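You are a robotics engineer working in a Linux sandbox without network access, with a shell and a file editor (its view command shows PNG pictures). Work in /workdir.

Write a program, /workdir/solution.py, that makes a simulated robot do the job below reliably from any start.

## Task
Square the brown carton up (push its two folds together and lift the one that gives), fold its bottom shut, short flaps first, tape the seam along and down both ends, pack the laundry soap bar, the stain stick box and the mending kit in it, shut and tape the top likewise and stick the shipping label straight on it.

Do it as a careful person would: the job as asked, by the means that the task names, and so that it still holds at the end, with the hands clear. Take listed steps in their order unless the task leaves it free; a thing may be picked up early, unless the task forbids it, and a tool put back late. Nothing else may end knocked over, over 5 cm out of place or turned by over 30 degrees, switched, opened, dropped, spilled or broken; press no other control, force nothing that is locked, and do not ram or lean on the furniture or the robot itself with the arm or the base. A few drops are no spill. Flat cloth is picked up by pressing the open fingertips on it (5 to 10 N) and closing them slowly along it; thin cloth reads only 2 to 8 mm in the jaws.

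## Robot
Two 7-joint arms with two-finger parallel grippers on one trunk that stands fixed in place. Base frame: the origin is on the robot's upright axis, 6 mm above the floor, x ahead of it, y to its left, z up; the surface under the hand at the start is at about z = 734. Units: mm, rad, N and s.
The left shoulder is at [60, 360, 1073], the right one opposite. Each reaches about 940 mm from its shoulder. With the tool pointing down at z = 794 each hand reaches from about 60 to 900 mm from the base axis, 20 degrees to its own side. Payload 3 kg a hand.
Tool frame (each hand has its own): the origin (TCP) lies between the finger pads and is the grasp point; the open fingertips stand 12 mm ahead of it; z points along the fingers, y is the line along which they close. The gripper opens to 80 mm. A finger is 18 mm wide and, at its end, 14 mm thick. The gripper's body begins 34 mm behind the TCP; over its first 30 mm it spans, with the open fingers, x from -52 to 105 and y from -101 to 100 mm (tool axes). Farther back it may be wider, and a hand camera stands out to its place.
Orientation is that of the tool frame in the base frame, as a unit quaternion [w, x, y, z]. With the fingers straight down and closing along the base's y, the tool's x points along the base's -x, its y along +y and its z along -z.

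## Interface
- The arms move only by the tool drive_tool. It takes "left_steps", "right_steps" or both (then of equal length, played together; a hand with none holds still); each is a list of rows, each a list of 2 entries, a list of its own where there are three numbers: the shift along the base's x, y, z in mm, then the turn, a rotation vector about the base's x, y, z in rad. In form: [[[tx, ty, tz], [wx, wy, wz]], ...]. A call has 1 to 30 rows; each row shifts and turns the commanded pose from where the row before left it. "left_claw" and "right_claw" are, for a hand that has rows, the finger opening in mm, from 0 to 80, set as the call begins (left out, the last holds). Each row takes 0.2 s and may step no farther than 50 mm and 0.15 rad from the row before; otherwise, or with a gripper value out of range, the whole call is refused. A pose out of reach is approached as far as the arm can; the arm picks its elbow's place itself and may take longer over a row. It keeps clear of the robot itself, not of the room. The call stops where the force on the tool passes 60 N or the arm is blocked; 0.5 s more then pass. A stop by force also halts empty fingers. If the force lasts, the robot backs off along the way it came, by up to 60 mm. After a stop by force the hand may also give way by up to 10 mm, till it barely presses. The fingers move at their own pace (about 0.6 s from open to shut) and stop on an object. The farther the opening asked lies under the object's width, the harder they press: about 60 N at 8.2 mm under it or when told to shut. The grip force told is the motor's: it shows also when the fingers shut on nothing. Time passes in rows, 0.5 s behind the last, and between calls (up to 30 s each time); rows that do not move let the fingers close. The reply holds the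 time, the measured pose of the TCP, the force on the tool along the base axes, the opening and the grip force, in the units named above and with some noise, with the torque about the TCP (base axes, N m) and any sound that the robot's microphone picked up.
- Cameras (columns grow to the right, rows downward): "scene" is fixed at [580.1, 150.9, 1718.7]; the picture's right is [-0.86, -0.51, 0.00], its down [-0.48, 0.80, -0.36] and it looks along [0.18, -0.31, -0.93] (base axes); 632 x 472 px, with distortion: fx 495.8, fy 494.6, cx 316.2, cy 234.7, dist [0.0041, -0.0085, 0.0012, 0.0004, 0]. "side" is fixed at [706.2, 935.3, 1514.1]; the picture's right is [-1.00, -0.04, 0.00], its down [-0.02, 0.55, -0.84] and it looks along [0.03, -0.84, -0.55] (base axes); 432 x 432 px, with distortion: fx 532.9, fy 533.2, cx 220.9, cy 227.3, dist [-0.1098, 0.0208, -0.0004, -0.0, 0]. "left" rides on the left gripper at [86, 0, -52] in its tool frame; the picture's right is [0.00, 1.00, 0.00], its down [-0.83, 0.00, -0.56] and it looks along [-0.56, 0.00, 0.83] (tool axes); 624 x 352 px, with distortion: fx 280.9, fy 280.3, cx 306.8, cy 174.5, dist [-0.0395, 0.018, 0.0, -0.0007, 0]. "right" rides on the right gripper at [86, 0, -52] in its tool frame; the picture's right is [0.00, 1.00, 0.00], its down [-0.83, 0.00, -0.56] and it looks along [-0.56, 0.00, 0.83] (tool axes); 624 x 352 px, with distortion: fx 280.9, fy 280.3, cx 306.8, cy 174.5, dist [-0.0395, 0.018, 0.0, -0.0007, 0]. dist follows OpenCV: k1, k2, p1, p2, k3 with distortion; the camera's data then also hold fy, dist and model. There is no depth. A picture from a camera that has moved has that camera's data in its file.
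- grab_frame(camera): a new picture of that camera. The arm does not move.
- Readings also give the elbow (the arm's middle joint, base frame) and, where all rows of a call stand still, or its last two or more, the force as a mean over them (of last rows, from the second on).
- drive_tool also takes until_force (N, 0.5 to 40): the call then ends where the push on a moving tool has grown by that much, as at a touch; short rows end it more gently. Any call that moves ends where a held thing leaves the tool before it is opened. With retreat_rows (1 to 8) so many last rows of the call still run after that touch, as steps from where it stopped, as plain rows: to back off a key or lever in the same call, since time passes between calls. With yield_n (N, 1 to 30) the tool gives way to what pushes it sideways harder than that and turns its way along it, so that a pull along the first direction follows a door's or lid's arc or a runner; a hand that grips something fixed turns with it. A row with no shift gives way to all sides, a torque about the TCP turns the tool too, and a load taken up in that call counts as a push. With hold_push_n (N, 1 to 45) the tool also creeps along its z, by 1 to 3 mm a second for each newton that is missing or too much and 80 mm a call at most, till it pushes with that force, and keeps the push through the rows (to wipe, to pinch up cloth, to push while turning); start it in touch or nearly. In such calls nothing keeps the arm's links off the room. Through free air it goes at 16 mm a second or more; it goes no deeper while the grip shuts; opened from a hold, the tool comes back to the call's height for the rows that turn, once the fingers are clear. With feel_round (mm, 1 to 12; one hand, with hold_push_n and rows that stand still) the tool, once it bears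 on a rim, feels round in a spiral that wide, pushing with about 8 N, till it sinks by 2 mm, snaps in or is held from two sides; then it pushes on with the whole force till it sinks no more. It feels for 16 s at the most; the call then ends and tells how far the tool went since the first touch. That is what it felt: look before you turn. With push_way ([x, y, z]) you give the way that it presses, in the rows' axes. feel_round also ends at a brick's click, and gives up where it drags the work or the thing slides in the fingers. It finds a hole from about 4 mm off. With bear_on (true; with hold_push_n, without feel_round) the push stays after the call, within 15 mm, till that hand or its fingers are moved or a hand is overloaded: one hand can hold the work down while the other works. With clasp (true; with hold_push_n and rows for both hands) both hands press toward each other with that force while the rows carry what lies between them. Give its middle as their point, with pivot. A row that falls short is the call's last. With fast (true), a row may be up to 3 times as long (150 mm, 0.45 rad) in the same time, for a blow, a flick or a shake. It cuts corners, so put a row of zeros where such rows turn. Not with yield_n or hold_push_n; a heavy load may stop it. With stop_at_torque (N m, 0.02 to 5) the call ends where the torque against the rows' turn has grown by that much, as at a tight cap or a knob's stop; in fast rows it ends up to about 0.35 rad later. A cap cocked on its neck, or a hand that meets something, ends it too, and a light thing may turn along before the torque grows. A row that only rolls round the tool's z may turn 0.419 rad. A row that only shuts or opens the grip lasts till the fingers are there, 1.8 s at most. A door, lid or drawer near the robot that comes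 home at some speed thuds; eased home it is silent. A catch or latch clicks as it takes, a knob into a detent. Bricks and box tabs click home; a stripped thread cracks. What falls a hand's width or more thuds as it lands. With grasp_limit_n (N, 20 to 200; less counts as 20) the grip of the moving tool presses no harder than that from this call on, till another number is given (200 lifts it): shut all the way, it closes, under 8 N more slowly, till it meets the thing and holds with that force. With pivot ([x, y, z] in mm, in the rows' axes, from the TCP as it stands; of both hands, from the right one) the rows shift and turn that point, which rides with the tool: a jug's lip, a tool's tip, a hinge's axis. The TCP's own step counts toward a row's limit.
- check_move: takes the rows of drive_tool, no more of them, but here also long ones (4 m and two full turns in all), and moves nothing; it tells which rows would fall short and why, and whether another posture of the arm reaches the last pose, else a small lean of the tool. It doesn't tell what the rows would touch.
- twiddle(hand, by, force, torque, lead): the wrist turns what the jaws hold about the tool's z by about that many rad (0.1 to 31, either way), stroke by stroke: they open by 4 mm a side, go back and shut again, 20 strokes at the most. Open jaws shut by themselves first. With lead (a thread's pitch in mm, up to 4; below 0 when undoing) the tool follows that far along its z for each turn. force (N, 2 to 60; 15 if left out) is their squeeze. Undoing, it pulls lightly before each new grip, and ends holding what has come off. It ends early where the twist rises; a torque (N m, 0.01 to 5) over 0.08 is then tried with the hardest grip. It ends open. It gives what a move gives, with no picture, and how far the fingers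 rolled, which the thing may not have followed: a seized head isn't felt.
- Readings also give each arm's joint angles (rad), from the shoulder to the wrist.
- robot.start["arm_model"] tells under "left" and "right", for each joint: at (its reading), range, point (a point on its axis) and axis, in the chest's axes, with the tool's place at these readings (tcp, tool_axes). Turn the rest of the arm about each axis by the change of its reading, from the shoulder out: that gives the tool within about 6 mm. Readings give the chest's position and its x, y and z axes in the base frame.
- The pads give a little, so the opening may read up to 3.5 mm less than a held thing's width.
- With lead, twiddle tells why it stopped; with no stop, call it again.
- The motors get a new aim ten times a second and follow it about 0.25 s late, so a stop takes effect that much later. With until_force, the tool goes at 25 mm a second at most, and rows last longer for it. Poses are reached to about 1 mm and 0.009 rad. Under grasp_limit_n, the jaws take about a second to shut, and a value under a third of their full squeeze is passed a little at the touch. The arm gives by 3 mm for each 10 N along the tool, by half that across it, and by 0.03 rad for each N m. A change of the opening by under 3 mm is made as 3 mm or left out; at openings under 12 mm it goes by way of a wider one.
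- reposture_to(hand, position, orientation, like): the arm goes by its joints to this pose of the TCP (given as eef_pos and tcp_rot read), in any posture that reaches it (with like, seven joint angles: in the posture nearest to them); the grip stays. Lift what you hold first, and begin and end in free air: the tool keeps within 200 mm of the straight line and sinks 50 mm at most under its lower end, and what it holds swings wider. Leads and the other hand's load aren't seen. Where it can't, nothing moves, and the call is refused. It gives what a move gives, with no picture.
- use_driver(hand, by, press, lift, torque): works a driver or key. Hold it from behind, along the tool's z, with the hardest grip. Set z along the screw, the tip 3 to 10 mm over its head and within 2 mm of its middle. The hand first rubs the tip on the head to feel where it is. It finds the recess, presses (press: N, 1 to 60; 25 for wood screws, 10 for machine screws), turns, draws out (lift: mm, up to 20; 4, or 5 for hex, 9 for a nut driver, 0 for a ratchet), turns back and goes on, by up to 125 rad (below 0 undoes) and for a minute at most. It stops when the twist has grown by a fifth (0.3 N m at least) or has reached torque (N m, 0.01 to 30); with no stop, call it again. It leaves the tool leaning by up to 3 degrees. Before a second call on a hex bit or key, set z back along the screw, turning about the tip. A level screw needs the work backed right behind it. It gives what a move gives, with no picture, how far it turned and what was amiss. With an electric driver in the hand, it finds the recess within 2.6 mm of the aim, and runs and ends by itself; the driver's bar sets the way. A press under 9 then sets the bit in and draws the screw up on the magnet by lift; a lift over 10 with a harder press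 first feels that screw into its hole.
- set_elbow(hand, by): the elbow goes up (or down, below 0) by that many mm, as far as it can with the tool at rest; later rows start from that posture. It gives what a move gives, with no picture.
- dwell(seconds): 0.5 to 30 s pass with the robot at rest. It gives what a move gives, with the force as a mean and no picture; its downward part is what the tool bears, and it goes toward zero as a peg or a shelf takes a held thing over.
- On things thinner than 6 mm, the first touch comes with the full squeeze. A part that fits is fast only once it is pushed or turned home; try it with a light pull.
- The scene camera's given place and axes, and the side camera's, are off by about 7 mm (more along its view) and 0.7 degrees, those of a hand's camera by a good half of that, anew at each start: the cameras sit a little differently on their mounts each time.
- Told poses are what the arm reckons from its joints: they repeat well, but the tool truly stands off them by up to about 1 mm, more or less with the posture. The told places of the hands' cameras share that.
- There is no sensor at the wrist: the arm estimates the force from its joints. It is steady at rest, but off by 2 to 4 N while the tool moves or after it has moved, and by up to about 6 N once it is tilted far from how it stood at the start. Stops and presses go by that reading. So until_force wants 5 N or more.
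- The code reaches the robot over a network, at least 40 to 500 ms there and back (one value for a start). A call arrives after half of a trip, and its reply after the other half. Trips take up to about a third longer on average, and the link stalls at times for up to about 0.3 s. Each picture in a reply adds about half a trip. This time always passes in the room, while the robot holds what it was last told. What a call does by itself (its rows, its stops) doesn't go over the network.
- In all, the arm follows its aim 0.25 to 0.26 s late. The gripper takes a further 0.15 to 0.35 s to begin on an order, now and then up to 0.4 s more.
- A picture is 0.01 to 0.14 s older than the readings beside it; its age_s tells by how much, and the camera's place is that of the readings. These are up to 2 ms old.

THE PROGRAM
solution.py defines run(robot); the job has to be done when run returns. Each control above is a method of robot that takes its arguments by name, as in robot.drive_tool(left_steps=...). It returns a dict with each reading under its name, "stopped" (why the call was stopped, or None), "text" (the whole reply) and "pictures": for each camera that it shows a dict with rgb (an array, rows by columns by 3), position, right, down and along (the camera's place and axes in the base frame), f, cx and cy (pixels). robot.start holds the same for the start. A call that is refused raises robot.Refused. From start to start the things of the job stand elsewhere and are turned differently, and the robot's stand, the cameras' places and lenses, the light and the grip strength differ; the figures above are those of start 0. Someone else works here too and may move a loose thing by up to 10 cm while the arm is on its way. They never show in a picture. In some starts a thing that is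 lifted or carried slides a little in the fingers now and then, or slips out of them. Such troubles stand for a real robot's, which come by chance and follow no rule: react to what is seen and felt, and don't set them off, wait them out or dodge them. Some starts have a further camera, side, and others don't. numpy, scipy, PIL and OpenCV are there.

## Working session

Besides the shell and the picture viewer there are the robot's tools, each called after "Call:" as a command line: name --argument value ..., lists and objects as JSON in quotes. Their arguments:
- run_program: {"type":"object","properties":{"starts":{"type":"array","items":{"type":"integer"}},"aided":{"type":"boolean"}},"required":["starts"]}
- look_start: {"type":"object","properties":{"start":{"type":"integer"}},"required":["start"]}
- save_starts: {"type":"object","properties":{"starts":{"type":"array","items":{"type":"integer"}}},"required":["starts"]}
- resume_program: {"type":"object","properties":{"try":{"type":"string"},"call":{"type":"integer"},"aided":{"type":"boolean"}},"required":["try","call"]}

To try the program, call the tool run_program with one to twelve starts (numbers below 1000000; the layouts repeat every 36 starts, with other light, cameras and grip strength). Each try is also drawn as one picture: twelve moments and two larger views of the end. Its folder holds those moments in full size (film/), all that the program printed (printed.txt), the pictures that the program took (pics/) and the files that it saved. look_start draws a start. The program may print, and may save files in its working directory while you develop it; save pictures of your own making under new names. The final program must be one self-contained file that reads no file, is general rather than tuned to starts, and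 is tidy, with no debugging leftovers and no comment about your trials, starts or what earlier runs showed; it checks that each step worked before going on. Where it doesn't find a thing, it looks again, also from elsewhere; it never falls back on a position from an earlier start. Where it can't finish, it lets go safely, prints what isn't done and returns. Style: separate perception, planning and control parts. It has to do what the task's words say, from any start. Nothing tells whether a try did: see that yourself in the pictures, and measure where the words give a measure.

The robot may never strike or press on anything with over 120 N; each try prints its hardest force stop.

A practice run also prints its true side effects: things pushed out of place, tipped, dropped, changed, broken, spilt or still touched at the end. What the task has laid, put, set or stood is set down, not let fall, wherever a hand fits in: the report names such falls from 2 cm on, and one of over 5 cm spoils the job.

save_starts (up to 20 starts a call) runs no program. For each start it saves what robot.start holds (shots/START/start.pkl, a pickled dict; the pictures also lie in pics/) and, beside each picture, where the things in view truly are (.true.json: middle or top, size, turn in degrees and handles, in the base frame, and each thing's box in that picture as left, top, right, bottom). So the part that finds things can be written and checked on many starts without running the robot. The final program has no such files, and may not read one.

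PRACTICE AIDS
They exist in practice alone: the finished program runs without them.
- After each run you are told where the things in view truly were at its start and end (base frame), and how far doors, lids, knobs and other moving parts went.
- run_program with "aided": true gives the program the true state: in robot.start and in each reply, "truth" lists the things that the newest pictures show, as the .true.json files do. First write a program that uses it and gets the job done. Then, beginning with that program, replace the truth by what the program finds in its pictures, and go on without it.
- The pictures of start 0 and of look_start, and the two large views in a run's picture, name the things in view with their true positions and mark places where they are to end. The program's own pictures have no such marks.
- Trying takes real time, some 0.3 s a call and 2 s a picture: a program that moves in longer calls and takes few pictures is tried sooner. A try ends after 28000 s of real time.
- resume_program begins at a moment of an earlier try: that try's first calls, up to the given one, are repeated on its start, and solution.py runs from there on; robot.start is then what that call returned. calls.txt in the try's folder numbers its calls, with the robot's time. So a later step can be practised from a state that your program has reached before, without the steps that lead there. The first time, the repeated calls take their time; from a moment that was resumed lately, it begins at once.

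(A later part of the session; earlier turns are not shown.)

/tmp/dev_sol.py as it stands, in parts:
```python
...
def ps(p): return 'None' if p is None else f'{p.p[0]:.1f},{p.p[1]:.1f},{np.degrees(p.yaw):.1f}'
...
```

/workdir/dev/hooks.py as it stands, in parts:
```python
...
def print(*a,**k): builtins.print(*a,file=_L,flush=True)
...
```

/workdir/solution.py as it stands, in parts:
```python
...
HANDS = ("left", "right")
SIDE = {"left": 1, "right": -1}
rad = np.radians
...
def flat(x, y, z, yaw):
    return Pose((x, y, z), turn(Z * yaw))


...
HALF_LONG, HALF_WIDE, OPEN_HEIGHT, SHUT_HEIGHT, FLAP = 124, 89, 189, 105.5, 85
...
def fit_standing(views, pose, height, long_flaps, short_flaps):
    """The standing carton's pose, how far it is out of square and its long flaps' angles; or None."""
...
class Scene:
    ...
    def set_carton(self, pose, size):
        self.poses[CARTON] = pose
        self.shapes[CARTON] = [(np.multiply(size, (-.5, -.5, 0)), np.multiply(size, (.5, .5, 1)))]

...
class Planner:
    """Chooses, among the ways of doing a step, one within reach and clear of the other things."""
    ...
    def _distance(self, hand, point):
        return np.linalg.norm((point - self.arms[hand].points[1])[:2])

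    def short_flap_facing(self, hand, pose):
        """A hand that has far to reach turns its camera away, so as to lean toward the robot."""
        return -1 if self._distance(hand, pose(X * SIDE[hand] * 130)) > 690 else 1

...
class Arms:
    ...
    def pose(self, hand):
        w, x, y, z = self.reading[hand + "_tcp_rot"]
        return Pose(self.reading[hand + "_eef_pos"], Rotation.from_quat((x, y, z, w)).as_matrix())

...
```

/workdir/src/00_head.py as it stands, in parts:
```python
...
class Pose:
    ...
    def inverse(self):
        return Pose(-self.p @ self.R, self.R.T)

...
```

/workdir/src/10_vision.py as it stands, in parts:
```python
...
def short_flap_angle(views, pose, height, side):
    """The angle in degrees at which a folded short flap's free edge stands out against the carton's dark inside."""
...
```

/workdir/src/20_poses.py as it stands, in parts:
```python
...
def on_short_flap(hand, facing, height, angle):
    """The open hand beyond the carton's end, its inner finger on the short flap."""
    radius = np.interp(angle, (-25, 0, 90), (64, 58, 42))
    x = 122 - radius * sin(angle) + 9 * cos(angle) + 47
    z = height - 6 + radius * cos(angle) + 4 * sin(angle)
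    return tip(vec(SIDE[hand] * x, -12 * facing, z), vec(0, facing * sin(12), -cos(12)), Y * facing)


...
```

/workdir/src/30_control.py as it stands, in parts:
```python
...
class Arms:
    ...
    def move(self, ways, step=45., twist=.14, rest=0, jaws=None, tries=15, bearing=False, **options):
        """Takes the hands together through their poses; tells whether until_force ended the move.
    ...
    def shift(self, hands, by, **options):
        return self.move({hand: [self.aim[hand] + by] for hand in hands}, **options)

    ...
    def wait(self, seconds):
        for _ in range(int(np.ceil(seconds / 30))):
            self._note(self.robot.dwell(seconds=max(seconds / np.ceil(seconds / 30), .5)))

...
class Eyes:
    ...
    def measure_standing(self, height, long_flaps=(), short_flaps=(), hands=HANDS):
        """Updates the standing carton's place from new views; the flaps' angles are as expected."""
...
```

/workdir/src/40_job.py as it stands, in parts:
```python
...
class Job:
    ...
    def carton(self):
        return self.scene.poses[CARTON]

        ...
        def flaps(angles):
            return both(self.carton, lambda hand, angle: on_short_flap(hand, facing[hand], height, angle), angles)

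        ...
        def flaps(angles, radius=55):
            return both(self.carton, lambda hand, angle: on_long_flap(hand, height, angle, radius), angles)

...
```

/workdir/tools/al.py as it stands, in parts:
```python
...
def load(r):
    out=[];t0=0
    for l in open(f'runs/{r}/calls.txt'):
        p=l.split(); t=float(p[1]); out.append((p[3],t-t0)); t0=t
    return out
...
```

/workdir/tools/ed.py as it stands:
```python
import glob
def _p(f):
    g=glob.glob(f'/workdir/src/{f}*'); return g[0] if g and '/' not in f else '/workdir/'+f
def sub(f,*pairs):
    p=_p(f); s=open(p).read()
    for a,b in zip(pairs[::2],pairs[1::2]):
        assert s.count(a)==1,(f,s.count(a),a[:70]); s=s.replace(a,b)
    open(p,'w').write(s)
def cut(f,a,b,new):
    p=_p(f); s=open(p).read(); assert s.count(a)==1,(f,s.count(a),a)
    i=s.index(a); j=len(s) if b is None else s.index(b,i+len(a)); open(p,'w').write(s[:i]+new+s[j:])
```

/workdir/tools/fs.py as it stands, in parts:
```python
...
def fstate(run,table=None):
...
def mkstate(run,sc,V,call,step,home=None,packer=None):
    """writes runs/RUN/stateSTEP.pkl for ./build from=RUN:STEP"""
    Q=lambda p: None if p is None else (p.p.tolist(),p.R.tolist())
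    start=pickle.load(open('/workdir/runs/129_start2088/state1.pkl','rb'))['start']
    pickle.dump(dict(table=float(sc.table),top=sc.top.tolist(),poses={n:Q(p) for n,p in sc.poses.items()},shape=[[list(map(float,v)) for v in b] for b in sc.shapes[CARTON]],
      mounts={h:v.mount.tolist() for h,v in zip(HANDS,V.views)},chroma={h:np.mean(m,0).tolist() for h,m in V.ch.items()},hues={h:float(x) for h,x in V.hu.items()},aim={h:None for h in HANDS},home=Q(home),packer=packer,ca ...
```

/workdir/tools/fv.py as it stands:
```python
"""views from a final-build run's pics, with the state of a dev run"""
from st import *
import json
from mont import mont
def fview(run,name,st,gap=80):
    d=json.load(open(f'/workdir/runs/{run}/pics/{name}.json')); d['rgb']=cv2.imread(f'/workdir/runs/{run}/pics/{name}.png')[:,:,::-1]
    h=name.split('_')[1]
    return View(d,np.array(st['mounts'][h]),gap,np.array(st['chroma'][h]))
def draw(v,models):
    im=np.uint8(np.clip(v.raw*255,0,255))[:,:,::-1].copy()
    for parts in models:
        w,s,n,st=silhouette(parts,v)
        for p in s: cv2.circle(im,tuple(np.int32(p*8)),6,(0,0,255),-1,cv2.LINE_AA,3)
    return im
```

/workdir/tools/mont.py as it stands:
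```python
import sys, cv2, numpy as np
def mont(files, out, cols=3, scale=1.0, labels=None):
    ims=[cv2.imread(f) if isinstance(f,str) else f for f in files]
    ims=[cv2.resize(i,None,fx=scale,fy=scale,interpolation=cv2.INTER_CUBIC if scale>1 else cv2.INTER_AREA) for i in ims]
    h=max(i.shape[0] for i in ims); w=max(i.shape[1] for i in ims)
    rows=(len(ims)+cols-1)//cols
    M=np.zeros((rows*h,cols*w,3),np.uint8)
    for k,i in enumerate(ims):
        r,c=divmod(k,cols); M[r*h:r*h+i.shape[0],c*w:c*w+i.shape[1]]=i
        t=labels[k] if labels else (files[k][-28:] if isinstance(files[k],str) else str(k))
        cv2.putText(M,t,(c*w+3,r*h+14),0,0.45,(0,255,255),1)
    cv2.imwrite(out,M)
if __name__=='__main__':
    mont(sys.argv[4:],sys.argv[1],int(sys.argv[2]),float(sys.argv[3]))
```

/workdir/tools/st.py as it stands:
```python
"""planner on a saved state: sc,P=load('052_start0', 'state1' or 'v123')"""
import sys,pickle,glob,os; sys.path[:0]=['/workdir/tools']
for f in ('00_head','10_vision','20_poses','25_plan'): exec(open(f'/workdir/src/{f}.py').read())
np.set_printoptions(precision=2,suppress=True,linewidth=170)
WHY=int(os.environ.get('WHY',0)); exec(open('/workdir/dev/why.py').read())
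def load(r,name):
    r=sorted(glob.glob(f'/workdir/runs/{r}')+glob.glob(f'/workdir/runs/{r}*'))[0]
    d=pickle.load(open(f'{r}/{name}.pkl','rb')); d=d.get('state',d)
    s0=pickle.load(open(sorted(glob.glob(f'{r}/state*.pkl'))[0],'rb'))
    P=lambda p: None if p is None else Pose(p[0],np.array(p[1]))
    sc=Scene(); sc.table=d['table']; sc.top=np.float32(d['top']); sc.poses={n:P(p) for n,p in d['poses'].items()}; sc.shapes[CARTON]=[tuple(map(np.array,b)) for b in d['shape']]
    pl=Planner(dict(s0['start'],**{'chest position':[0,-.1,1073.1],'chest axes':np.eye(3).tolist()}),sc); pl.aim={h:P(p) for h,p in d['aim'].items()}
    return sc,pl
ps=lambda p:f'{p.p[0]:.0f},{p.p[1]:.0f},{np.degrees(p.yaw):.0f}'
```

View /tmp/tv.png

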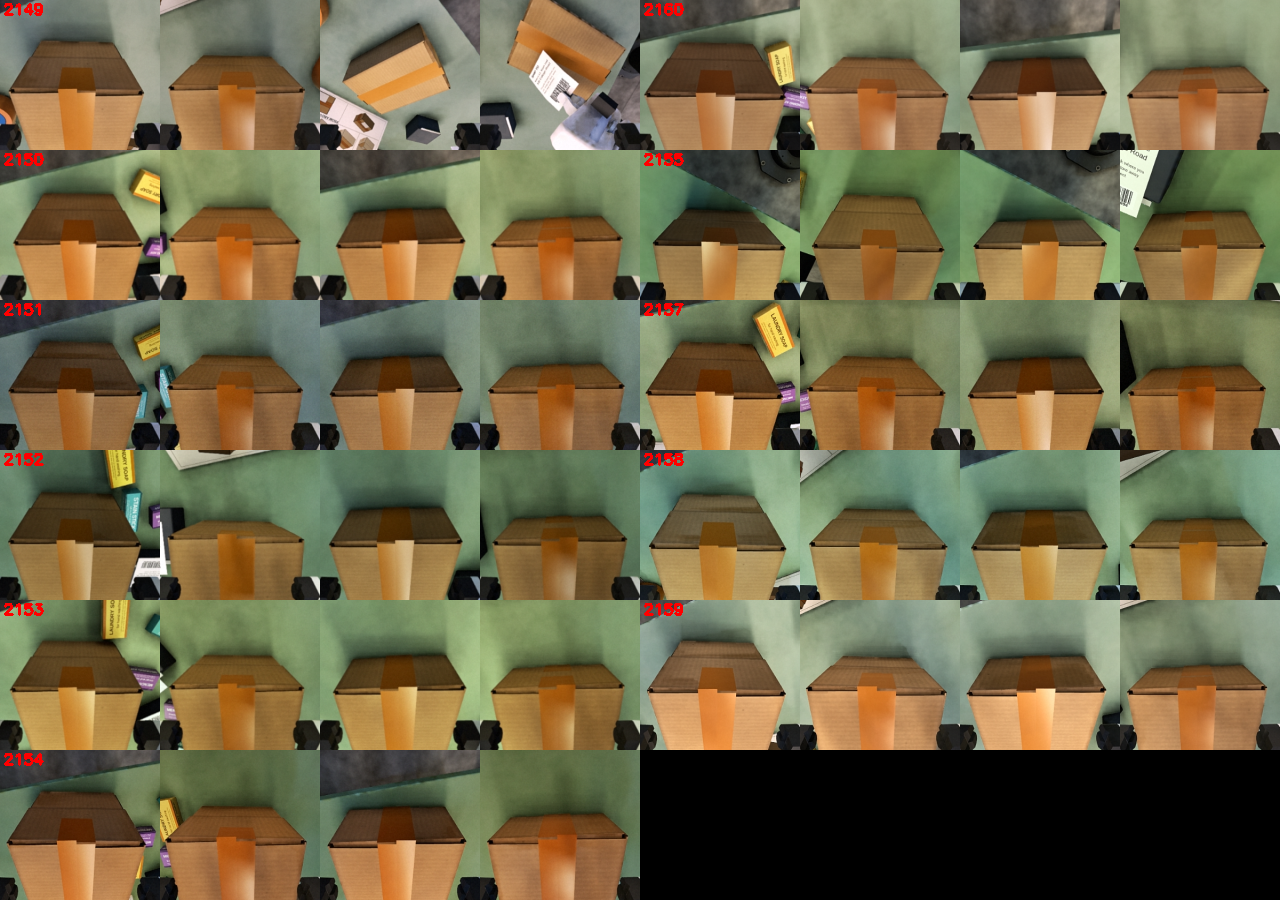

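View /tmp/m.png

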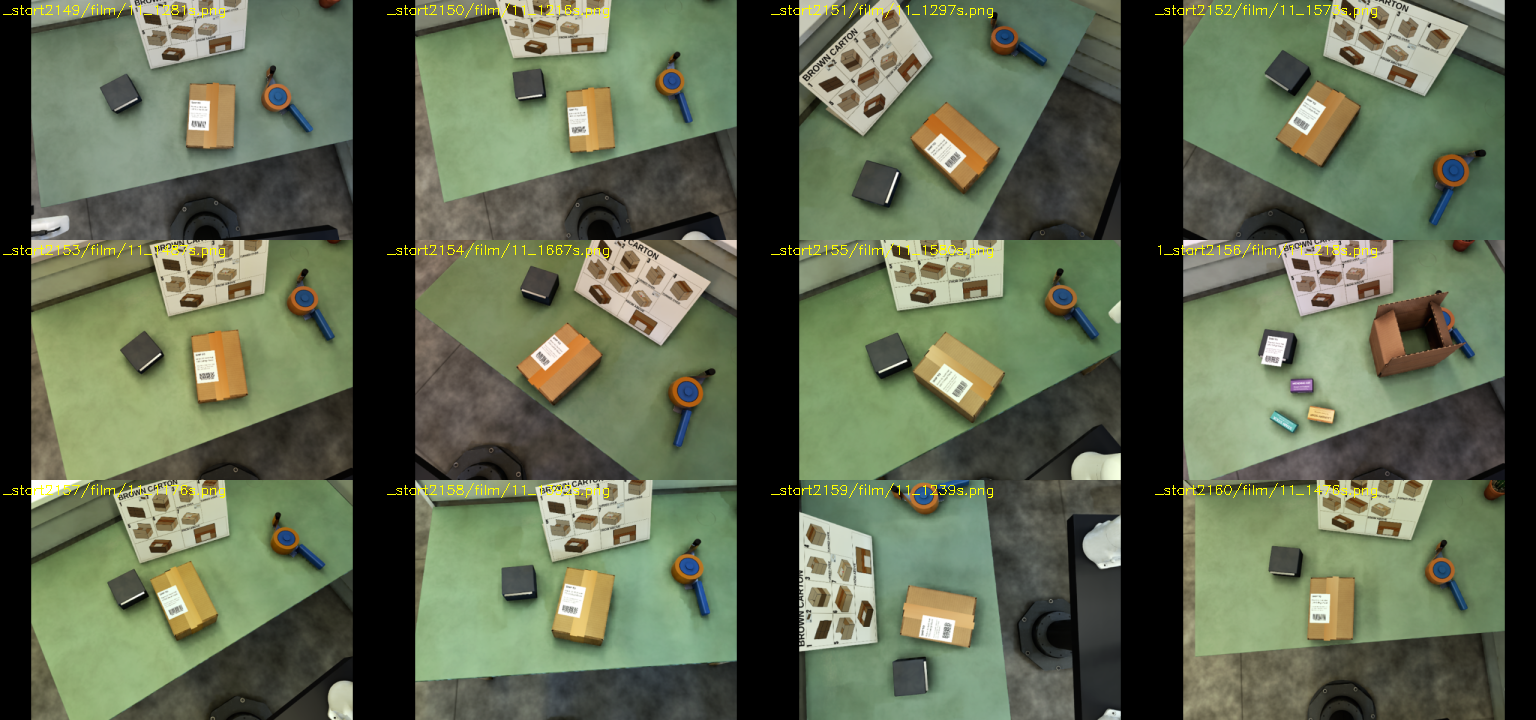

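```bash
cd /workdir && grep -n "def fold_short" -A42 src/40_job.py; grep -n "def _short_flap_strokes" -A32 src/25_plan.py; grep -n "short_flap\|SHORT" src/20_poses.py src/25_plan.py
```

```text
241:    def fold_short_flaps(self, height):
242-        """Bends the short flaps far in, together lest the carton slide, till they rest level."""
243-        arms = self.arms
244-        facing = {hand: self.planner.short_flap_facing(hand, self.carton) for hand in HANDS}
245-
246-        def flaps(angles):
247-            return both(self.carton, lambda hand, angle: on_short_flap(hand, facing[hand], height, angle), angles)
248-
249-        for bend, hold, least in ((155, 6, 88), (158, 10, 87), (162, 20, 85), (166, 40, 80)):
250-            arms.travel(*[Stroke(hand, way) for hand, way in flaps((-22, 90, 160)).items()], above=60)
251-            arms.move(flaps([-22]), step=20)
252-            arms.move(flaps(np.linspace(-10, bend, 22)))
253-            arms.wait(hold)
254-            arms.move(flaps(range(140, 49, -15)))
255-            arms.shift(HANDS, 90 * Z, step=25)
256-            views = self.eyes.measure_standing(height, (0, 0))[1]
257-            if min(short_flap_angle(views, self.carton, height, side) for side in (1, -1)) >= least:
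258-                return
259-        raise Failure("the short flaps do not stay folded")
260-
261-    def fold_long_flaps(self, height):
262-        def flaps(angles, radius=55):
263-            return both(self.carton, lambda hand, angle: on_long_flap(hand, height, angle, radius), angles)
264-
265-        self.swing_to(needed(self.planner.taping_place(height), "tape the carton").option, height)
266-        self.arms.travel(*[Stroke(hand, way, 60) for hand, way in flaps((-28, 95), 65).items()])
267-        self.arms.move(flaps(range(-10, 31, 8), 62), rest=2)
268-        self.arms.move(flaps(np.linspace(38, 97, 9)), rest=2)
269-        self.arms.wait(15)
270-        self.arms.move(flaps(range(85, 9, -15)))
271-        self.arms.shift(HANDS, 60 * Z, step=25)
272-        if min(self.eyes.measure_standing(height, (50, 50))[0].long_flaps) < 30:
273-            raise Failure("the long flaps do not stay folded")
274-
275-    # Tape
276-
277-    def free_gun(self):
278-        """Draws the gun into the open if it cannot be gripped where it lies; gives the plan of the grip."""
279-        for _ in range(4):
280-            self.lay_flat(GUN)
281-            if plan := self.planner.gun_grip():
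282-                return plan
283-            self.drag(GUN, self.planner.dragging_gun())
418:    def _short_flap_strokes(self, pose, height):
419-        return [Stroke(hand, [pose @ on_short_flap(hand, self.short_flap_facing(hand, pose), height, angle)
420-                              for angle in (-20, 90, 165)]) for hand in HANDS]
421-
422-    def _tumble_strokes(self, start, goal, size, way, contact, roll):
423-        middles = tumbling(start, goal, size, way, 0)[::2]
424-        grip = Pose(contact, turn(Y * rad(roll)))
425-        return [Stroke(None, middles[1:], load=edge_balls(size, -size[2] / 2))] + [
426-            Stroke(hand, [middle @ grip @ clasping(hand, size[1] / 2 + off)
427-                          for middle, off in zip(middles[:1] + middles + middles[-1:], (20, 0, 0, 0, 0, 20))], 30)
428-            for hand in HANDS]
429-
430-    TUBE_GRIPS = [(1, vec(-22, 0, 50), -45), (1, vec(-25, 0, 55), -75)]
431-
432-    def standing_up(self):
433-        """How the tube is clasped by its end walls and where it is stood, bottom up."""
434-        tube = self.scene.poses[CARTON]
435-
436-        def strokes_of(option):
437-            return (self._tumble_strokes(tube, option[0], self.TUBE, *option[1:])
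438-                    + self._short_flap_strokes(option[0] @ flat(0, 0, 0, np.pi / 2), OPEN_HEIGHT))
439-
440-        goals = self._places((-10, 0, 15, 30), (80, 80), 40) + [tube]
441-        return self.choose([(goal, *grip) for goal in goals for grip in self.TUBE_GRIPS], strokes_of,
442-                           self.scene.obstacles(CARTON),
443-                           lambda o: self._place_cost(o[0], self.TUBE[::-1]) + abs(o[0].yaw))
444-
445-    FLIP_CONTACTS = (vec(-35, 0, 55), vec(-40, 0, 40))
446-
447-    def flipping(self, half, way=None):
448-        """One of the two quarter turns, clasped by the long walls, that turn the carton over."""
449-        start, size = self.scene.poses[CARTON], self.STANDING[::-1] if half else self.STANDING
450-        goals = self._places((-10, 0, 10), (60, 30)) + [start]
src/20_poses.py:66:def on_short_flap(hand, facing, height, angle):
src/25_plan.py:414:    def short_flap_facing(self, hand, pose):
src/25_plan.py:418:    def _short_flap_strokes(self, pose, height):
src/25_plan.py:419:        return [Stroke(hand, [pose @ on_short_flap(hand, self.short_flap_facing(hand, pose), height, angle)
src/25_plan.py:438:                    + self._short_flap_strokes(option[0] @ flat(0, 0, 0, np.pi / 2), OPEN_HEIGHT))
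src/25_plan.py:604:            return [self._footprint(pose)] + self._short_flap_strokes(pose, SHUT_HEIGHT) + [Stroke(hand, inside, 50)]
```

```bash
cd /workdir && R=runs/151_start; ls ${R}2149/pics | grep -E "^5[12].*png" | tr '\n' ' '; ./py tools/mont.py /tmp/m.png 3 0.7 $(ls ${R}2149/pics/5[12]*_right.png | sed -n 2,3p) ${R}2154/pics/529_right.png ${R}2156/pics/{067_left,082_left,083_right}.png; ./py tools/mont.py /tmp/m2.png 3 0.7 ${R}2156/film/{09,10,11}_*; sed -n 60,80p src/20_poses.py; sed -n 412,418p src/25_plan.py; grep -n "def measure_standing" -A24 src/30_control.py; grep -n "^def fit_standing" -A36 src/10_vision.py; grep -n "def stand_up" -A22 src/40_job.py
```

```text
512_left.png 513_right.png 517_right.png 520_right.png 524_left.png def tumbling(start, goal, size, way, lift):
    """The poses of a box's middle during a quarter turn about its y axis, just above the table."""
    return [start.toward(goal, part) @ Pose(Z * (lift + (size[2] * cos(90 * part) + size[0] * sin(90 * part)) / 2),
                                            turn(Y * way * part * np.pi / 2)) for part in np.linspace(0, 1, 7)]


def on_short_flap(hand, facing, height, angle):
    """The open hand beyond the carton's end, its inner finger on the short flap."""
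    radius = np.interp(angle, (-25, 0, 90), (64, 58, 42))
    x = 122 - radius * sin(angle) + 9 * cos(angle) + 47
    z = height - 6 + radius * cos(angle) + 4 * sin(angle)
    return tip(vec(SIDE[hand] * x, -12 * facing, z), vec(0, facing * sin(12), -cos(12)), Y * facing)


def on_long_flap(hand, height, angle, radius=55, lean=25):
    side = SIDE[hand]
    outward, normal = vec(0, side * cos(lean), -sin(lean)), vec(0, side * cos(angle), sin(angle))
    point = vec(0, side * (85 - radius * sin(angle)), height - 3 + radius * cos(angle))
    return tip(point + normal * (4 + 8 * abs(normal @ outward)), vec(0, -side * sin(lean), -cos(lean)), outward)


        return np.linalg.norm((point - self.arms[hand].points[1])[:2])

    def short_flap_facing(self, hand, pose):
        """A hand that has far to reach turns its camera away, so as to lean toward the robot."""
        return -1 if self._distance(hand, pose(X * SIDE[hand] * 130)) > 690 else 1

    def _short_flap_strokes(self, pose, height):
438:    def measure_standing(self, height, long_flaps=(), short_flaps=(), hands=HANDS):
439-        """Updates the standing carton's place from new views; the flaps' angles are as expected."""
440-        for _ in range(2):
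441-            views = self.round_carton(height / 2 + 30, hands)
442-            found = fit_standing(views, self.scene.poses[CARTON], height, long_flaps, short_flaps)
443-            if found:
444-                top = height + FLAP * cos(min(found.long_flaps, default=90))
445-                self.scene.set_carton(found.pose, (2 * HALF_LONG, 2 * HALF_WIDE, top))
446-                return found, views
447-        raise Failure("the carton does not stand as it should")
448-
449-    def label_on_feeder(self):
450-        views = self.look(self.scene.poses[LABEL].p, {"left": (0, -25, 25)}, 70, 330)
451-        return find(LABEL, views, self.scene.table, self.scene.in_the_open)
452-
453-    def laid_label(self):
454-        return laid_label(self.measure_standing(SHUT_HEIGHT)[1], self.scene.poses[CARTON])
455-
456-    def taped(self, height):
457-        """Whether tape shows all along the seam and down both ends."""
458-        views = self.measure_standing(height)[1]
459-        carton = self.scene.poses[CARTON]
460-        for end in (-1, 1):
461-            azimuths = np.degrees(carton.yaw) + 90 * (1 + end) - end * vec(0, 20, 40)
462-            views += self.look(carton(end * HALF_LONG, 0, height - 25), {"right": azimuths}, 56, 210)
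522:def fit_standing(views, pose, height, long_flaps, short_flaps):
523-    """The standing carton's pose, how far it is out of square and its long flaps' angles; or None."""
524-    def model(values):
525-        return placed(standing_parts(height, values[3], values[4:6], values[6:]), values, pose.p[2])
526-
527-    flaps = rad([*long_flaps, *short_flaps])
528-    guess = np.r_[pose.p[:2], wrap(pose.yaw - rad(50), np.pi) + rad(50), 0, flaps]
529-    rough = search(model, [guess], np.r_[10, 10, .06, 0, .15 * (flaps > 0)], views)
530-    found = fit(model, rough, np.r_[15, 15, .1, .05, np.full(len(flaps), .1)], views)
531-    if found.support < .5:
532-        return None
533-    return Standing(flat(*found.values[:2], pose.p[2], found.values[2]), np.degrees(found.values[3]),
534-                    np.degrees(found.values[4:6]))
535-
536-
537-def short_flap_angle(views, pose, height, side):
538-    """The angle in degrees at which a folded short flap's free edge stands out against the carton's dark inside."""
539-    def contrast(angle, view, brightness):
540-        flap = pose @ Pose((side * 122, 0, height - 6), turn(-Y * side * rad(angle)))
541-        edge, inner = (view.project(flap(np.linspace((0, -75, radius), (0, 75, radius), 31)))
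542-                       for radius in (FLAP, FLAP - 10))
543-        normal = unit((edge[-1] - edge[0]) @ [[0, -1], [1, 0]])
544-        normal *= 2.5 * np.sign(normal @ (inner[15] - edge[15]))
545-        return np.mean(sample(brightness, edge + normal) - sample(brightness, edge - normal))
546-
547-    images = [np.log(view.rgb[..., 0] + .05) for view in views]
548-    return max(range(30, 126), key=lambda angle: sum(contrast(angle, *pair) for pair in zip(views, images)))
549-
550-
551-def tape_cover(views, carton, height):
552-    """The shares of the seam, and of each end that a view faces, whose tint differs from the card beside them."""
553-    def stands_out(view, grid):
554-        colours = np.log(view.at(view.rgb, grid) + .02)
555-        orange = colours[..., 0] - colours[..., 2]
556-        gain = np.median(orange[:, abs(across) < 20], 1) - np.median(orange[:, abs(across) > 20], 1)
557-        return (np.abs(gain) > .15) & (view.at(view.seen, grid).min(1) > .99)
558-
205:    def stand_up(self):
206-        self.eyes.look_over_goods()
207-        self.tumble(needed(self.planner.standing_up(), "stand the carton up"), Planner.TUBE)
208-        self.scene.set_carton(self.carton @ flat(0, 0, 0, np.pi / 2), Planner.STANDING + FLAP * Z)
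209-        self.eyes.measure_standing(OPEN_HEIGHT, (0, 0), (0, 0))
210-
211-    def turn_over(self):
212-        plan = needed(self.planner.flipping(0), "turn the carton over")
213-        self.tumble(plan, Planner.STANDING)
214-        self.tumble(needed(self.planner.flipping(1, plan.option[1]), "turn the carton over"), Planner.STANDING[::-1])
215-        self.eyes.measure_standing(SHUT_HEIGHT, (0, 0), (0, 0))
216-        goal, self.packer = needed(self.planner.packing_place(), "reach into the carton").option
217-        self.swing_to(goal, SHUT_HEIGHT, (0, 0))
218-
219-    def swing_to(self, goal, height, short_flaps=()):
220-        """Slides and turns the standing carton by a raised long flap, lifted a little lest the carton trip."""
221-        arms = self.arms
222-        for _ in range(4):
223-            stroke, = needed(self.planner.turning(goal, height), "turn the carton round").strokes
224-            hand, pinch = stroke.hand, stroke.poses[0].inverse() @ self.carton
225-            arms.travel(stroke, above=55)
226-            arms.go(hand, stroke.poses[0], step=15)
227-            arms.jaws(hand, 0, limit=25)
```

View /tmp/m.png

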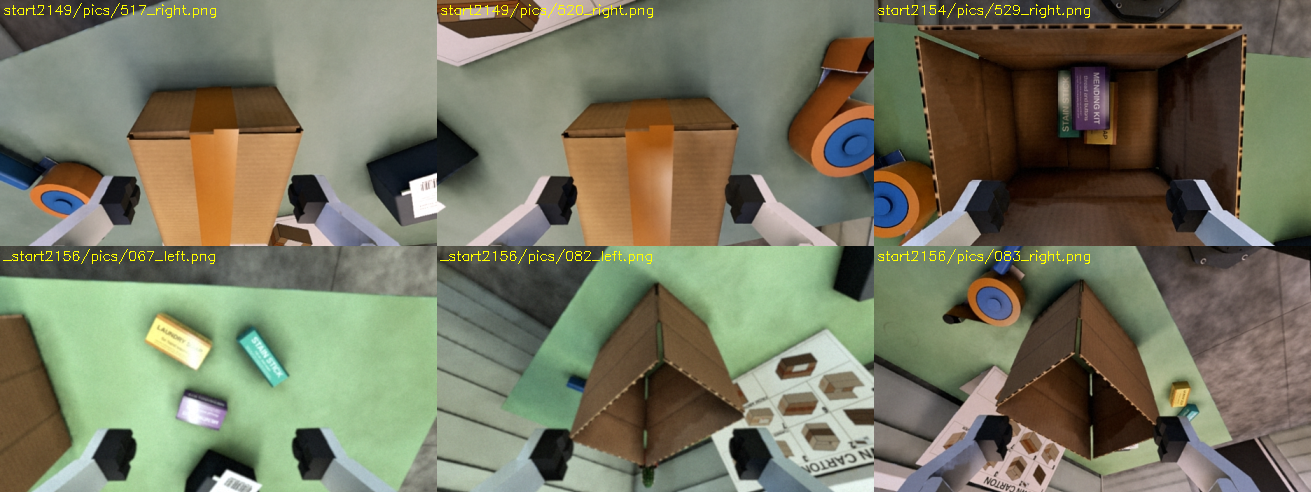

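View /tmp/m2.png

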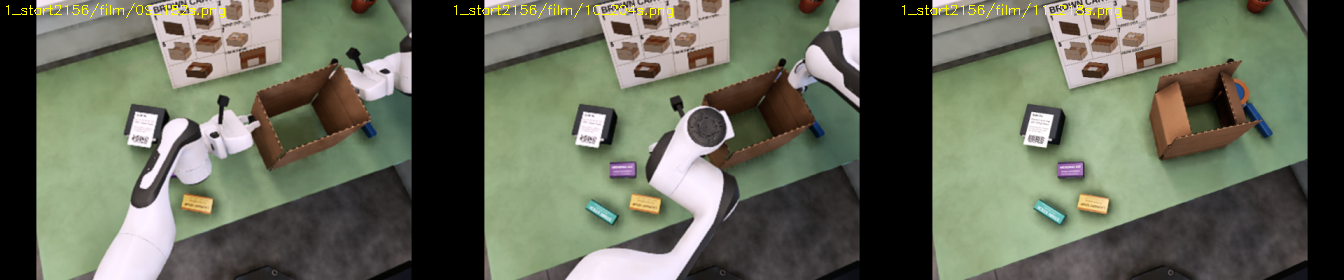

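```bash
cd /workdir; cmp solution.py bak/solution_151.py && echo same; grep -n "^def draw" -A12 tools/fv.py | cut -c1-200; cat > /tmp/t.py <<'E'
from fs import *
sc,P,V=fstate('151_start2156',table=741.)
print({n[:5]:ps(p) for n,p in sc.poses.items()},V.hu,[v.mount.round(3) for v in V.views[:2]])
vs=[V('082_left',30),V('083_right',30)]
vs=[V('082_left'),V('083_right')]
for g in ((708,-299,81),(700,-290,80),(720,-290,90)):
    f=fit_standing(vs,flat(g[0],g[1],sc.table,rad(g[2])),OPEN_HEIGHT,(0,0),(0,0))
    print(f and (f.pose.p.round(1),np.degrees(f.pose.yaw).round(1),f[1:]))
print({h:(P.short_flap_facing(h,f.pose),P._distance(h,f.pose(X*SIDE[h]*130))) for h in HANDS})
sc.set_carton(f.pose,Planner.STANDING+FLAP*Z); mkstate('151_start2156',sc,V,66,3,None,None)
E
./py /tmp/t.py
```

```text
same
9:def draw(v,models):
10-    im=np.uint8(np.clip(v.raw*255,0,255))[:,:,::-1].copy()
11-    for parts in models:
12-        w,s,n,st=silhouette(parts,v)
13-        for p in s: cv2.circle(im,tuple(np.int32(p*8)),6,(0,0,255),-1,cv2.LINE_AA,3)
14-    return im
{'carto': '676,-123,2', 'instr': '996,-172,-6', 'tape ': '727,-500,8', 'shipp': '874,178,-28', 'stain': '613,233,38', 'laund': '586,95,58', 'mendi': '718,128,69'} {'left': np.float32(25.87708), 'right': np.float32(26.060482)} [array([ 1.25,  1.63,  4.94,  0.01, -0.  ,  0.  ]), array([ 2.21,  7.15, -2.57, -0.  ,  0.01, -0.01])]
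(array([ 686.5, -279.2,  741.1]), np.float64(89.9), (np.float64(-3.658710645022963), array([-5.95,  1.41])))
(array([ 686.5, -279.2,  741.1]), np.float64(89.9), (np.float64(-3.656821186268234), array([-5.97,  1.43])))
(array([ 686.4, -283.6,  741.1]), np.float64(89.9), (np.float64(0.6279986606726697), array([-4.75,  1.03])))
{'left': (-1, np.float64(810.1631112996884)), 'right': (1, np.float64(628.3635543890961))}
```

```bash
cd /workdir && cat > dev/x9.py <<'E'

def _fs(self,height):
    arms=self.arms
    print('hands',{h:arms.pose(h).p.round(1) for h in HANDS})
    for cam in ('scene','left','right'):
        T=arms.robot.grab_frame(camera=cam).get('truth') or []
    facing={'left':-1,'right':1}
    c={h:arms.pose(h)@on_short_flap(h,facing[h],height,-22).inverse() for h in HANDS}
    print('believed',{h:(p.p.round(1),np.degrees(p.yaw).round(1)) for h,p in c.items()})
    A=np.linspace(-10,155,22)
    for k in range(0,22,2):
        arms.move({h:[c[h]@on_short_flap(h,facing[h],height,a) for a in A[k:k+2]] for h in HANDS})
        if k in (8,10): arms.robot.grab_frame(camera='right'); arms.robot.grab_frame(camera='side')
Job.fold_short_flaps=_fs
E
./py -c "
import pickle
p='/workdir/runs/151_start2156/state3.pkl'; d=pickle.load(open(p,'rb')); d['call']=70; pickle.dump(d,open(p,'wb'))"; ./build from=151_start2156:3 last=3 extra=dev/x9.py watch=_fs
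```

```text
resume 151_start2156 call 70
```

Call:
resume_program --try "151_start2156" --call 70 --aided true

```text
start 2156: the program ran to its end; ended at 221 s after 29 calls; force stops 0; side effects: parcel left bottom is still touched; parcel right bottom is still touched; picture: runs/152_start2156/film.png
truly, at the start (base frame, mm): brown carton middle [676.0, -125.0, 743.0], turned -88.0 degrees; laundry soap bar middle [586.0, 95.0, 758.0], turned 59.0 degrees; brown carton inside top [632.0, -127.0, 830.0], turned -88.0 degrees; stain stick box middle [613.0, 233.0, 759.0], turned 38.0 degrees; mending kit middle [719.0, 127.0, 755.0], turned -109.0 degrees; shipping label middle [872.0, 177.0, 816.0], turned -120.0 degrees; brown carton back bottom flap middle [589.0, -298.0, 753.0], turned to 0.0 degrees (shut 90.0, open 0.0); brown carton right bottom flap middle [594.0, -333.0, 746.0], turned to -0.0 degrees (shut 90.0, open 0.0); brown carton back wall middle [683.0, -295.0, 753.0], turned to 178.0 degrees (shut 90.0, open 0.0); brown carton right wall middle [684.0, -330.0, 746.0], turned to 2.0 degrees (shut 90.0, open 0.0); brown carton back top flap middle [776.0, -291.0, 753.0], turned to 0.0 degrees (shut 90.0, open 0.0); brown carton right top flap middle [774.0, -326.0, 746.0], turned to -0.0 degrees (shut 90.0, open 0.0); brown carton front bottom flap middle [582.0, -128.0, 743.0], turned to 0.0 degrees (shut 90.0, open 0.0); brown carton left bottom flap middle [585.0, -93.0, 750.0], turned to 0.0 degrees (shut 90.0, open 0.0); blue tape gun middle [728.0, -505.0, 770.0], turned 8.0 degrees; brown carton left wall middle [675.0, -90.0, 750.0], turned to 2.0 degrees (shut 90.0, open 0.0)
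truly, at the end (base frame, mm): brown carton middle [597.0, -283.0, 878.0], turned -90.0 degrees; laundry soap bar middle [586.0, 95.0, 758.0], turned 59.0 degrees; brown carton inside top [683.0, -283.0, 922.0], turned -90.0 degrees; stain stick box middle [613.0, 233.0, 759.0], turned 38.0 degrees; mending kit middle [719.0, 127.0, 755.0], turned -109.0 degrees; shipping label middle [872.0, 177.0, 816.0], turned -120.0 degrees; brown carton right wall middle [683.0, -402.0, 878.0], turned to 91.9 degrees (shut 90.0, open 0.0); brown carton left wall middle [684.0, -158.0, 878.0], turned to 91.9 degrees (shut 90.0, open 0.0); brown carton right bottom flap middle [682.0, -378.0, 889.0], turned to 145.4 degrees (shut 90.0, open 0.0); brown carton left bottom flap middle [685.0, -175.0, 885.0], turned to 157.3 degrees (shut 90.0, open 0.0); brown carton left top flap middle [684.0, -158.0, 788.0], turned to 0.0 degrees (shut 90.0, open 0.0); brown carton right top flap middle [683.0, -401.0, 788.0], turned to 1.3 degrees (shut 90.0, open 0.0); brown carton back wall middle [770.0, -278.0, 878.0], turned to 88.1 degrees (shut 90.0, open 0.0); blue tape gun middle [728.0, -507.0, 770.0], turned 7.0 degrees; brown carton back bottom flap middle [770.0, -278.0, 972.0], turned to 0.0 degrees (shut 90.0, open 0.0); brown carton front bottom flap middle [597.0, -283.0, 972.0], turned to 0.1 degrees (shut 90.0, open 0.0)
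truly, parts that move: brown carton back bottom flap turns from 90 (shut) to 0 (open) degrees: 0 at the start, 0 to 0 on the way, 0 at the end; brown carton right bottom flap turns from 90 (shut) to 0 (open) degrees: -0 at the start, -0 to 145.4 on the way, 145.4 at the end; brown carton back wall turns from 90 (shut) to 0 (open) degrees: 178 at the start, 45 to 178 on the way, 88.1 at the end; brown carton right wall turns from 90 (shut) to 0 (open) degrees: 2 at the start, 2 to 135 on the way, 91.9 at the end; brown carton back top flap turns from 90 (shut) to 0 (open) degrees: 0 at the start, 0 to 0.7 on the way, 0.3 at the end; brown carton right top flap turns from 90 (shut) to 0 (open) degrees: -0 at the start, -0 to 1.3 on the way, 1.3 at the end; brown carton front bottom flap turns from 90 (shut) to 0 (open) degrees: 0 at the start, 0 to 0.1 on the way, 0.1 at the end; brown carton left bottom flap turns from 90 (shut) to 0 (open) degrees: 0 at the start, 0 to 157.3 on the way, 157.3 at the end
ALL DONE sim 220s real 24s
```

```bash
cd /workdir && cp bak/solution_151.py solution.py; d=$(ls -d runs/15[2-9]_start2156 | tail -1); grep -a . $d/log.txt | cut -c1-300 | head -60
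```

```text
=== STEP 3 fold the bottom's short flaps call 70 real 0s cpu 0s
hands {'left': array([674.1, -74.3, 994.1]), 'right': array([ 699.4, -476.4,  996.2])}
[71] _fs PIC scene carto:596,-283,878/-90/t90 soap:586,95,758/59 stick:613,233,759/38 kit:719,127,755/-109 label:872,177,816/-120 tape:728,-507,770/7 bw=89 lw=91 rw=91
[72] _fs PIC left carto:596,-283,878/-90/t90 soap:586,95,758/59 stick:613,233,759/38 kit:719,127,755/-109 label:872,177,816/-120 tape:728,-507,770/7 bw=89 lw=91 rw=91
[73] _fs PIC right carto:596,-283,878/-90/t90 soap:586,95,758/59 stick:613,233,759/38 kit:719,127,755/-109 label:872,177,816/-120 tape:728,-507,770/7 bw=89 lw=91 rw=91
believed {'left': (array([ 687.1, -276.8,  743.2]), 89.5), 'right': (array([ 684.6, -273.4,  745.9]), 89.7)}
[74] 206s _fs  |l 673,-95,995 F1,0,2 g79.7 q0.2,0.8,0.6,1.3,-0.6,1.1,-2.2 |r 699,-455,998 F0,-3,3 g79.4 q-0.0,0.5,-0.1,1.5,0.0,1.3,-0.2
      T carto:596,-282,878/-90/t90 soap:586,95,758/59 stick:613,233,759/38 kit:719,127,755/-109 label:872,177,816/-120 tape:728,-507,770/7 rb=6 bw=89 lw=91 rw=91
[76] 208s _fs  |l 674,-110,993 F1,3,4 g79.2 q0.3,0.8,0.6,1.3,-0.6,1.1,-2.2 |r 700,-441,995 F-1,-5,4 g79.2 q-0.0,0.5,-0.1,1.5,0.0,1.3,-0.1
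      T carto:597,-283,878/-90/t90 soap:586,95,758/59 stick:613,233,759/38 kit:719,127,755/-109 label:872,177,816/-120 tape:728,-507,770/7 lb=10 rb=14 bw=88 lw=92 rw=92
[78] 209s _fs  |l 674,-123,989 F2,3,6 g79.2 q0.3,0.8,0.6,1.2,-0.6,1.1,-2.2 |r 700,-426,990 F-0,-3,6 g79.2 q0.0,0.5,-0.1,1.6,0.0,1.3,-0.1
      T carto:597,-283,878/-90/t90 soap:586,95,758/59 stick:613,233,759/38 kit:719,127,755/-109 label:872,177,816/-120 tape:728,-507,770/7 lb=20 rb=30 bw=88 lw=92 rw=92
[80] 210s _fs  |l 674,-136,979 F0,2,8 g79.4 q0.3,0.9,0.6,1.2,-0.7,1.1,-2.2 |r 700,-415,980 F-2,0,8 g79.7 q0.0,0.5,-0.1,1.6,0.1,1.3,-0.1
      T carto:597,-283,878/-90/t90 soap:586,95,758/59 stick:613,233,759/38 kit:719,127,755/-109 label:872,177,816/-120 tape:728,-507,770/7 lb=37 rb=44 bw=88 lw=92 rw=92
[82] 211s _fs  |l 674,-144,968 F2,-1,8 g79.7 q0.3,0.9,0.6,1.1,-0.7,1.1,-2.2 |r 700,-406,968 F-0,-1,5 g79.7/0.6 q0.0,0.5,-0.1,1.6,0.1,1.3,-0.1
      T carto:597,-283,878/-90/t90 soap:586,95,758/59 stick:613,233,759/38 kit:719,127,755/-109 label:872,177,816/-120 tape:728,-507,770/7 lb=53 rb=59 bw=88 lw=92 rw=92
[84] _fs PIC right carto:597,-283,878/-90/t90 soap:586,95,758/59 stick:613,233,759/38 kit:719,127,755/-109 label:872,177,816/-120 tape:728,-507,770/7 lb=53 rb=59 bw=88 lw=92 rw=92
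[85] _fs PIC side carto:597,-283,878/-90/t90 soap:586,95,758/59 stick:613,233,759/38 kit:719,127,755/-109 label:872,177,816/-120 tape:728,-507,770/7 lb=53 rb=59 bw=88 lw=92 rw=92
[86] 213s _fs  |l 673,-149,955 F1,-3,8 g79.9/1.0 q0.4,0.9,0.6,1.1,-0.7,1.1,-2.2 |r 700,-401,956 F1,0,4 g79.7/0.7 q0.0,0.5,-0.1,1.6,0.1,1.2,-0.1
      T carto:597,-283,878/-90/t90 soap:586,95,758/59 stick:613,233,759/38 kit:719,127,755/-109 label:872,177,816/-120 tape:728,-507,770/7 lb=69 rb=73 bw=88 lw=92 rw=92
[88] _fs PIC right carto:597,-283,878/-90/t90 soap:586,95,758/59 stick:613,233,759/38 kit:719,127,755/-109 label:872,177,816/-120 tape:728,-507,770/7 lb=69 rb=73 bw=88 lw=92 rw=92
[89] _fs PIC side carto:597,-283,878/-90/t90 soap:586,95,758/59 stick:613,233,759/38 kit:719,127,755/-109 label:872,177,816/-120 tape:728,-507,770/7 lb=69 rb=73 bw=88 lw=92 rw=92
[90] 215s _fs  |l 673,-151,943 F2,-4,6 g79.9/2.4 q0.4,0.9,0.6,1.1,-0.7,1.1,-2.1 |r 700,-399,944 F-1,2,6 g79.9/1.4 q0.0,0.5,-0.1,1.6,0.1,1.2,-0.1
      T carto:597,-283,878/-90/t90 soap:586,95,758/59 stick:613,233,759/38 kit:719,127,755/-109 label:872,177,816/-120 tape:728,-507,770/7 lb=84 rb=86 bw=88 lw=92 rw=92
[92] 216s _fs  |l 673,-150,932 F1,-3,6 g79.9/1.4 q0.4,1.0,0.6,1.1,-0.7,1.1,-2.1 |r 700,-399,933 F2,2,6 g79.9/1.0 q0.0,0.5,-0.1,1.6,0.1,1.2,-0.1
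      T carto:597,-283,878/-90/t90 soap:586,95,758/59 stick:613,233,759/38 kit:719,127,755/-109 label:872,177,816/-120 tape:728,-507,770/7 lb=103 rb=99 bw=88 lw=92 rw=92
[94] 218s _fs  |l 673,-147,921 F-1,-0,9 g79.4 q0.3,1.0,0.6,1.1,-0.7,1.0,-2.1 |r 700,-402,922 F2,-1,6 g79.7 q0.0,0.6,-0.1,1.6,0.1,1.2,-0.1
      T carto:597,-283,878/-90/t90 soap:586,95,758/59 stick:613,233,759/38 kit:719,127,755/-109 label:872,177,816/-120 tape:728,-507,770/7 lb=123 rb=116 bw=88 lw=92 rw=92
[96] 219s _fs  |l 673,-143,912 F0,-3,7 g79.7/1.1 q0.3,1.0,0.6,1.2,-0.7,1.0,-2.1 |r 700,-407,912 F0,2,5 g79.9/1.0 q0.0,0.6,-0.1,1.6,0.1,1.2,-0.1
      T carto:597,-283,878/-90/t90 soap:586,95,758/59 stick:613,233,759/38 kit:719,127,755/-109 label:872,177,816/-120 tape:728,-507,770/7 lb=140 rb=130 bw=88 lw=92 rw=92
[98] 220s _fs  |l 672,-135,904 F0,-4,6 g79.9/1.5 q0.3,1.0,0.6,1.2,-0.7,1.0,-2.1 |r 700,-415,904 F1,2,4 g79.9/1.4 q0.0,0.6,-0.1,1.6,0.1,1.1,-0.1
      T carto:597,-283,878/-90/t90 soap:586,95,758/59 stick:613,233,759/38 kit:719,127,755/-109 label:872,177,816/-120 tape:728,-507,770/7 lb=157 rb=145 bw=88 lw=92 rw=92
```

```bash
cd /workdir && grep -n "    def move" -A46 src/30_control.py; cat > /tmp/e.py <<'E'
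from ed import *
sub('40_job','''        """Bends the short flaps far in, together lest the carton slide, till they rest level."""''',
'''        """Bends the short flaps far in, together lest the carton slide, and anew if they catch or spring back."""''',
'''            arms.move(flaps(np.linspace(-10, bend, 22)))
            arms.wait(hold)
            arms.move(flaps(range(140, 49, -15)))
''','''            caught = arms.move(flaps(np.linspace(-10, bend, 22)), until_force=35)
            arms.wait(hold)
            arms.move(flaps([50] if caught else range(140, 49, -15)))
''')
E
./py /tmp/e.py; cat > dev/x9.py <<'E'

_fs0=Job.fold_short_flaps
def _fs(self,height):
    arms=self.arms; facing={'left':-1,'right':1}
    arms.robot.grab_frame(camera='right'); arms.robot.grab_frame(camera='left')
    arms.wait(6)
    arms.move({h:[self.carton@on_short_flap(h,facing[h],height,50)] for h in HANDS})
    arms.shift(HANDS, 90 * Z, step=25)
    views = self.eyes.measure_standing(height, (0, 0))[1]
    print([short_flap_angle(views, self.carton, height, side) for side in (1, -1)])
    _fs0(self,height)
Job.fold_short_flaps=_fs
E
./py -c "
import pickle
p='/workdir/runs/151_start2156/state3.pkl'; d=pickle.load(open(p,'rb')); d['call']=71; d['poses']['carton'][0][1]=-275.3; pickle.dump(d,open(p,'wb'))"; ./build from=151_start2156:3 last=3 extra=dev/x9.py 'watch=^(_fs|fold_short|wait)'
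```

```text
96:    def move(self, ways, step=45., twist=.14, rest=0, jaws=None, tries=15, bearing=False, **options):
97-        """Takes the hands together through their poses; tells whether until_force ended the move.
98-
99-        A move that feels for a touch is reckoned from the measured pose, unless the hand already bears on something.
100-        """
101-        feeling = "until_force" in options and not bearing
102-        passed = {hand: [self.pose(hand) if feeling else self.aim[hand]] for hand in ways}
103-        for goals in zip(*ways.values()):
104-            count = max(rows_between(passed[hand][-1], goal, step, twist) for hand, goal in zip(ways, goals))
105-            parts = np.linspace(0, 1, max(int(np.ceil(count - 1e-3)), 1) + 1)[1:]
106-            for hand, goal in zip(ways, goals):
107-                passed[hand] += [passed[hand][-1].toward(goal, part) for part in parts]
108-        rows = {hand: [[(b.p - a.p).tolist(), rotvec(b.R @ a.R.T).tolist()] for a, b in zip(poses, poses[1:])]
109-                + [[[0, 0, 0], [0, 0, 0]]] * rest for hand, poses in passed.items()}
110-        options.update({hand + "_claw": float(gap) for hand, gap in (jaws or {}).items()})
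111-        for first in range(0, max(map(len, rows.values())), 30):
112-            steps = {hand + "_steps": rows[hand][first:first + 30] for hand in ways}
113-            self._note(self.robot.drive_tool(**steps, **options))
114-            self.aim.update({hand: poses[:first + 31][-1] for hand, poses in passed.items()})
115-            reason = self.reading["stopped"]
116-            halts = dict(re.findall(r"(left|right) hand out of reach.*?row (\d+)", self.reading["text"]))
117-            if reason:
118-                self.aim.update({hand: self.pose(hand) for hand in HANDS})
119-                if "left the tool" not in reason:
120-                    if "until_force" in options:
121-                        return True
122-                    raise Stopped(reason)
123-                halts = {hand: row for row in re.findall(r"in row (\d+)", reason) for hand in ways}
124-                if not halts or (self.laden and not any(map(self.holds, ways))):
125-                    raise Slipped(reason)
126-            if halts:
127-                row = first + min(map(int, halts.values()))
128-                goals = {hand: poses[:row + 1][-1] for hand, poses in passed.items()}
129-                self.aim.update(goals, **{hand: self.pose(hand) for hand in halts})
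130-                near = all(rows_between(self.aim[hand], goals[hand], 20, .15) < 1 for hand in ways)
131-                if not tries or not (reason or near):
132-                    raise FellShort("a hand fell short of its goal")
133-                left = {hand: [goals[hand]] * bool(reason) + poses[row + 1:] for hand, poses in passed.items()}
134-                return all(left.values()) and self.move(left, step, twist, rest, tries=tries - 1, **options)
135-            self.aim.update({hand: self.pose(hand) for hand in ways if not self._on_aim(hand)})
136-        return False
137-
138-    def go(self, hand, *poses, **options):
139-        return self.move({hand: poses}, **options)
140-
141-    def shift(self, hands, by, **options):
142-        return self.move({hand: [self.aim[hand] + by] for hand in hands}, **options)
resume 151_start2156 call 71
```

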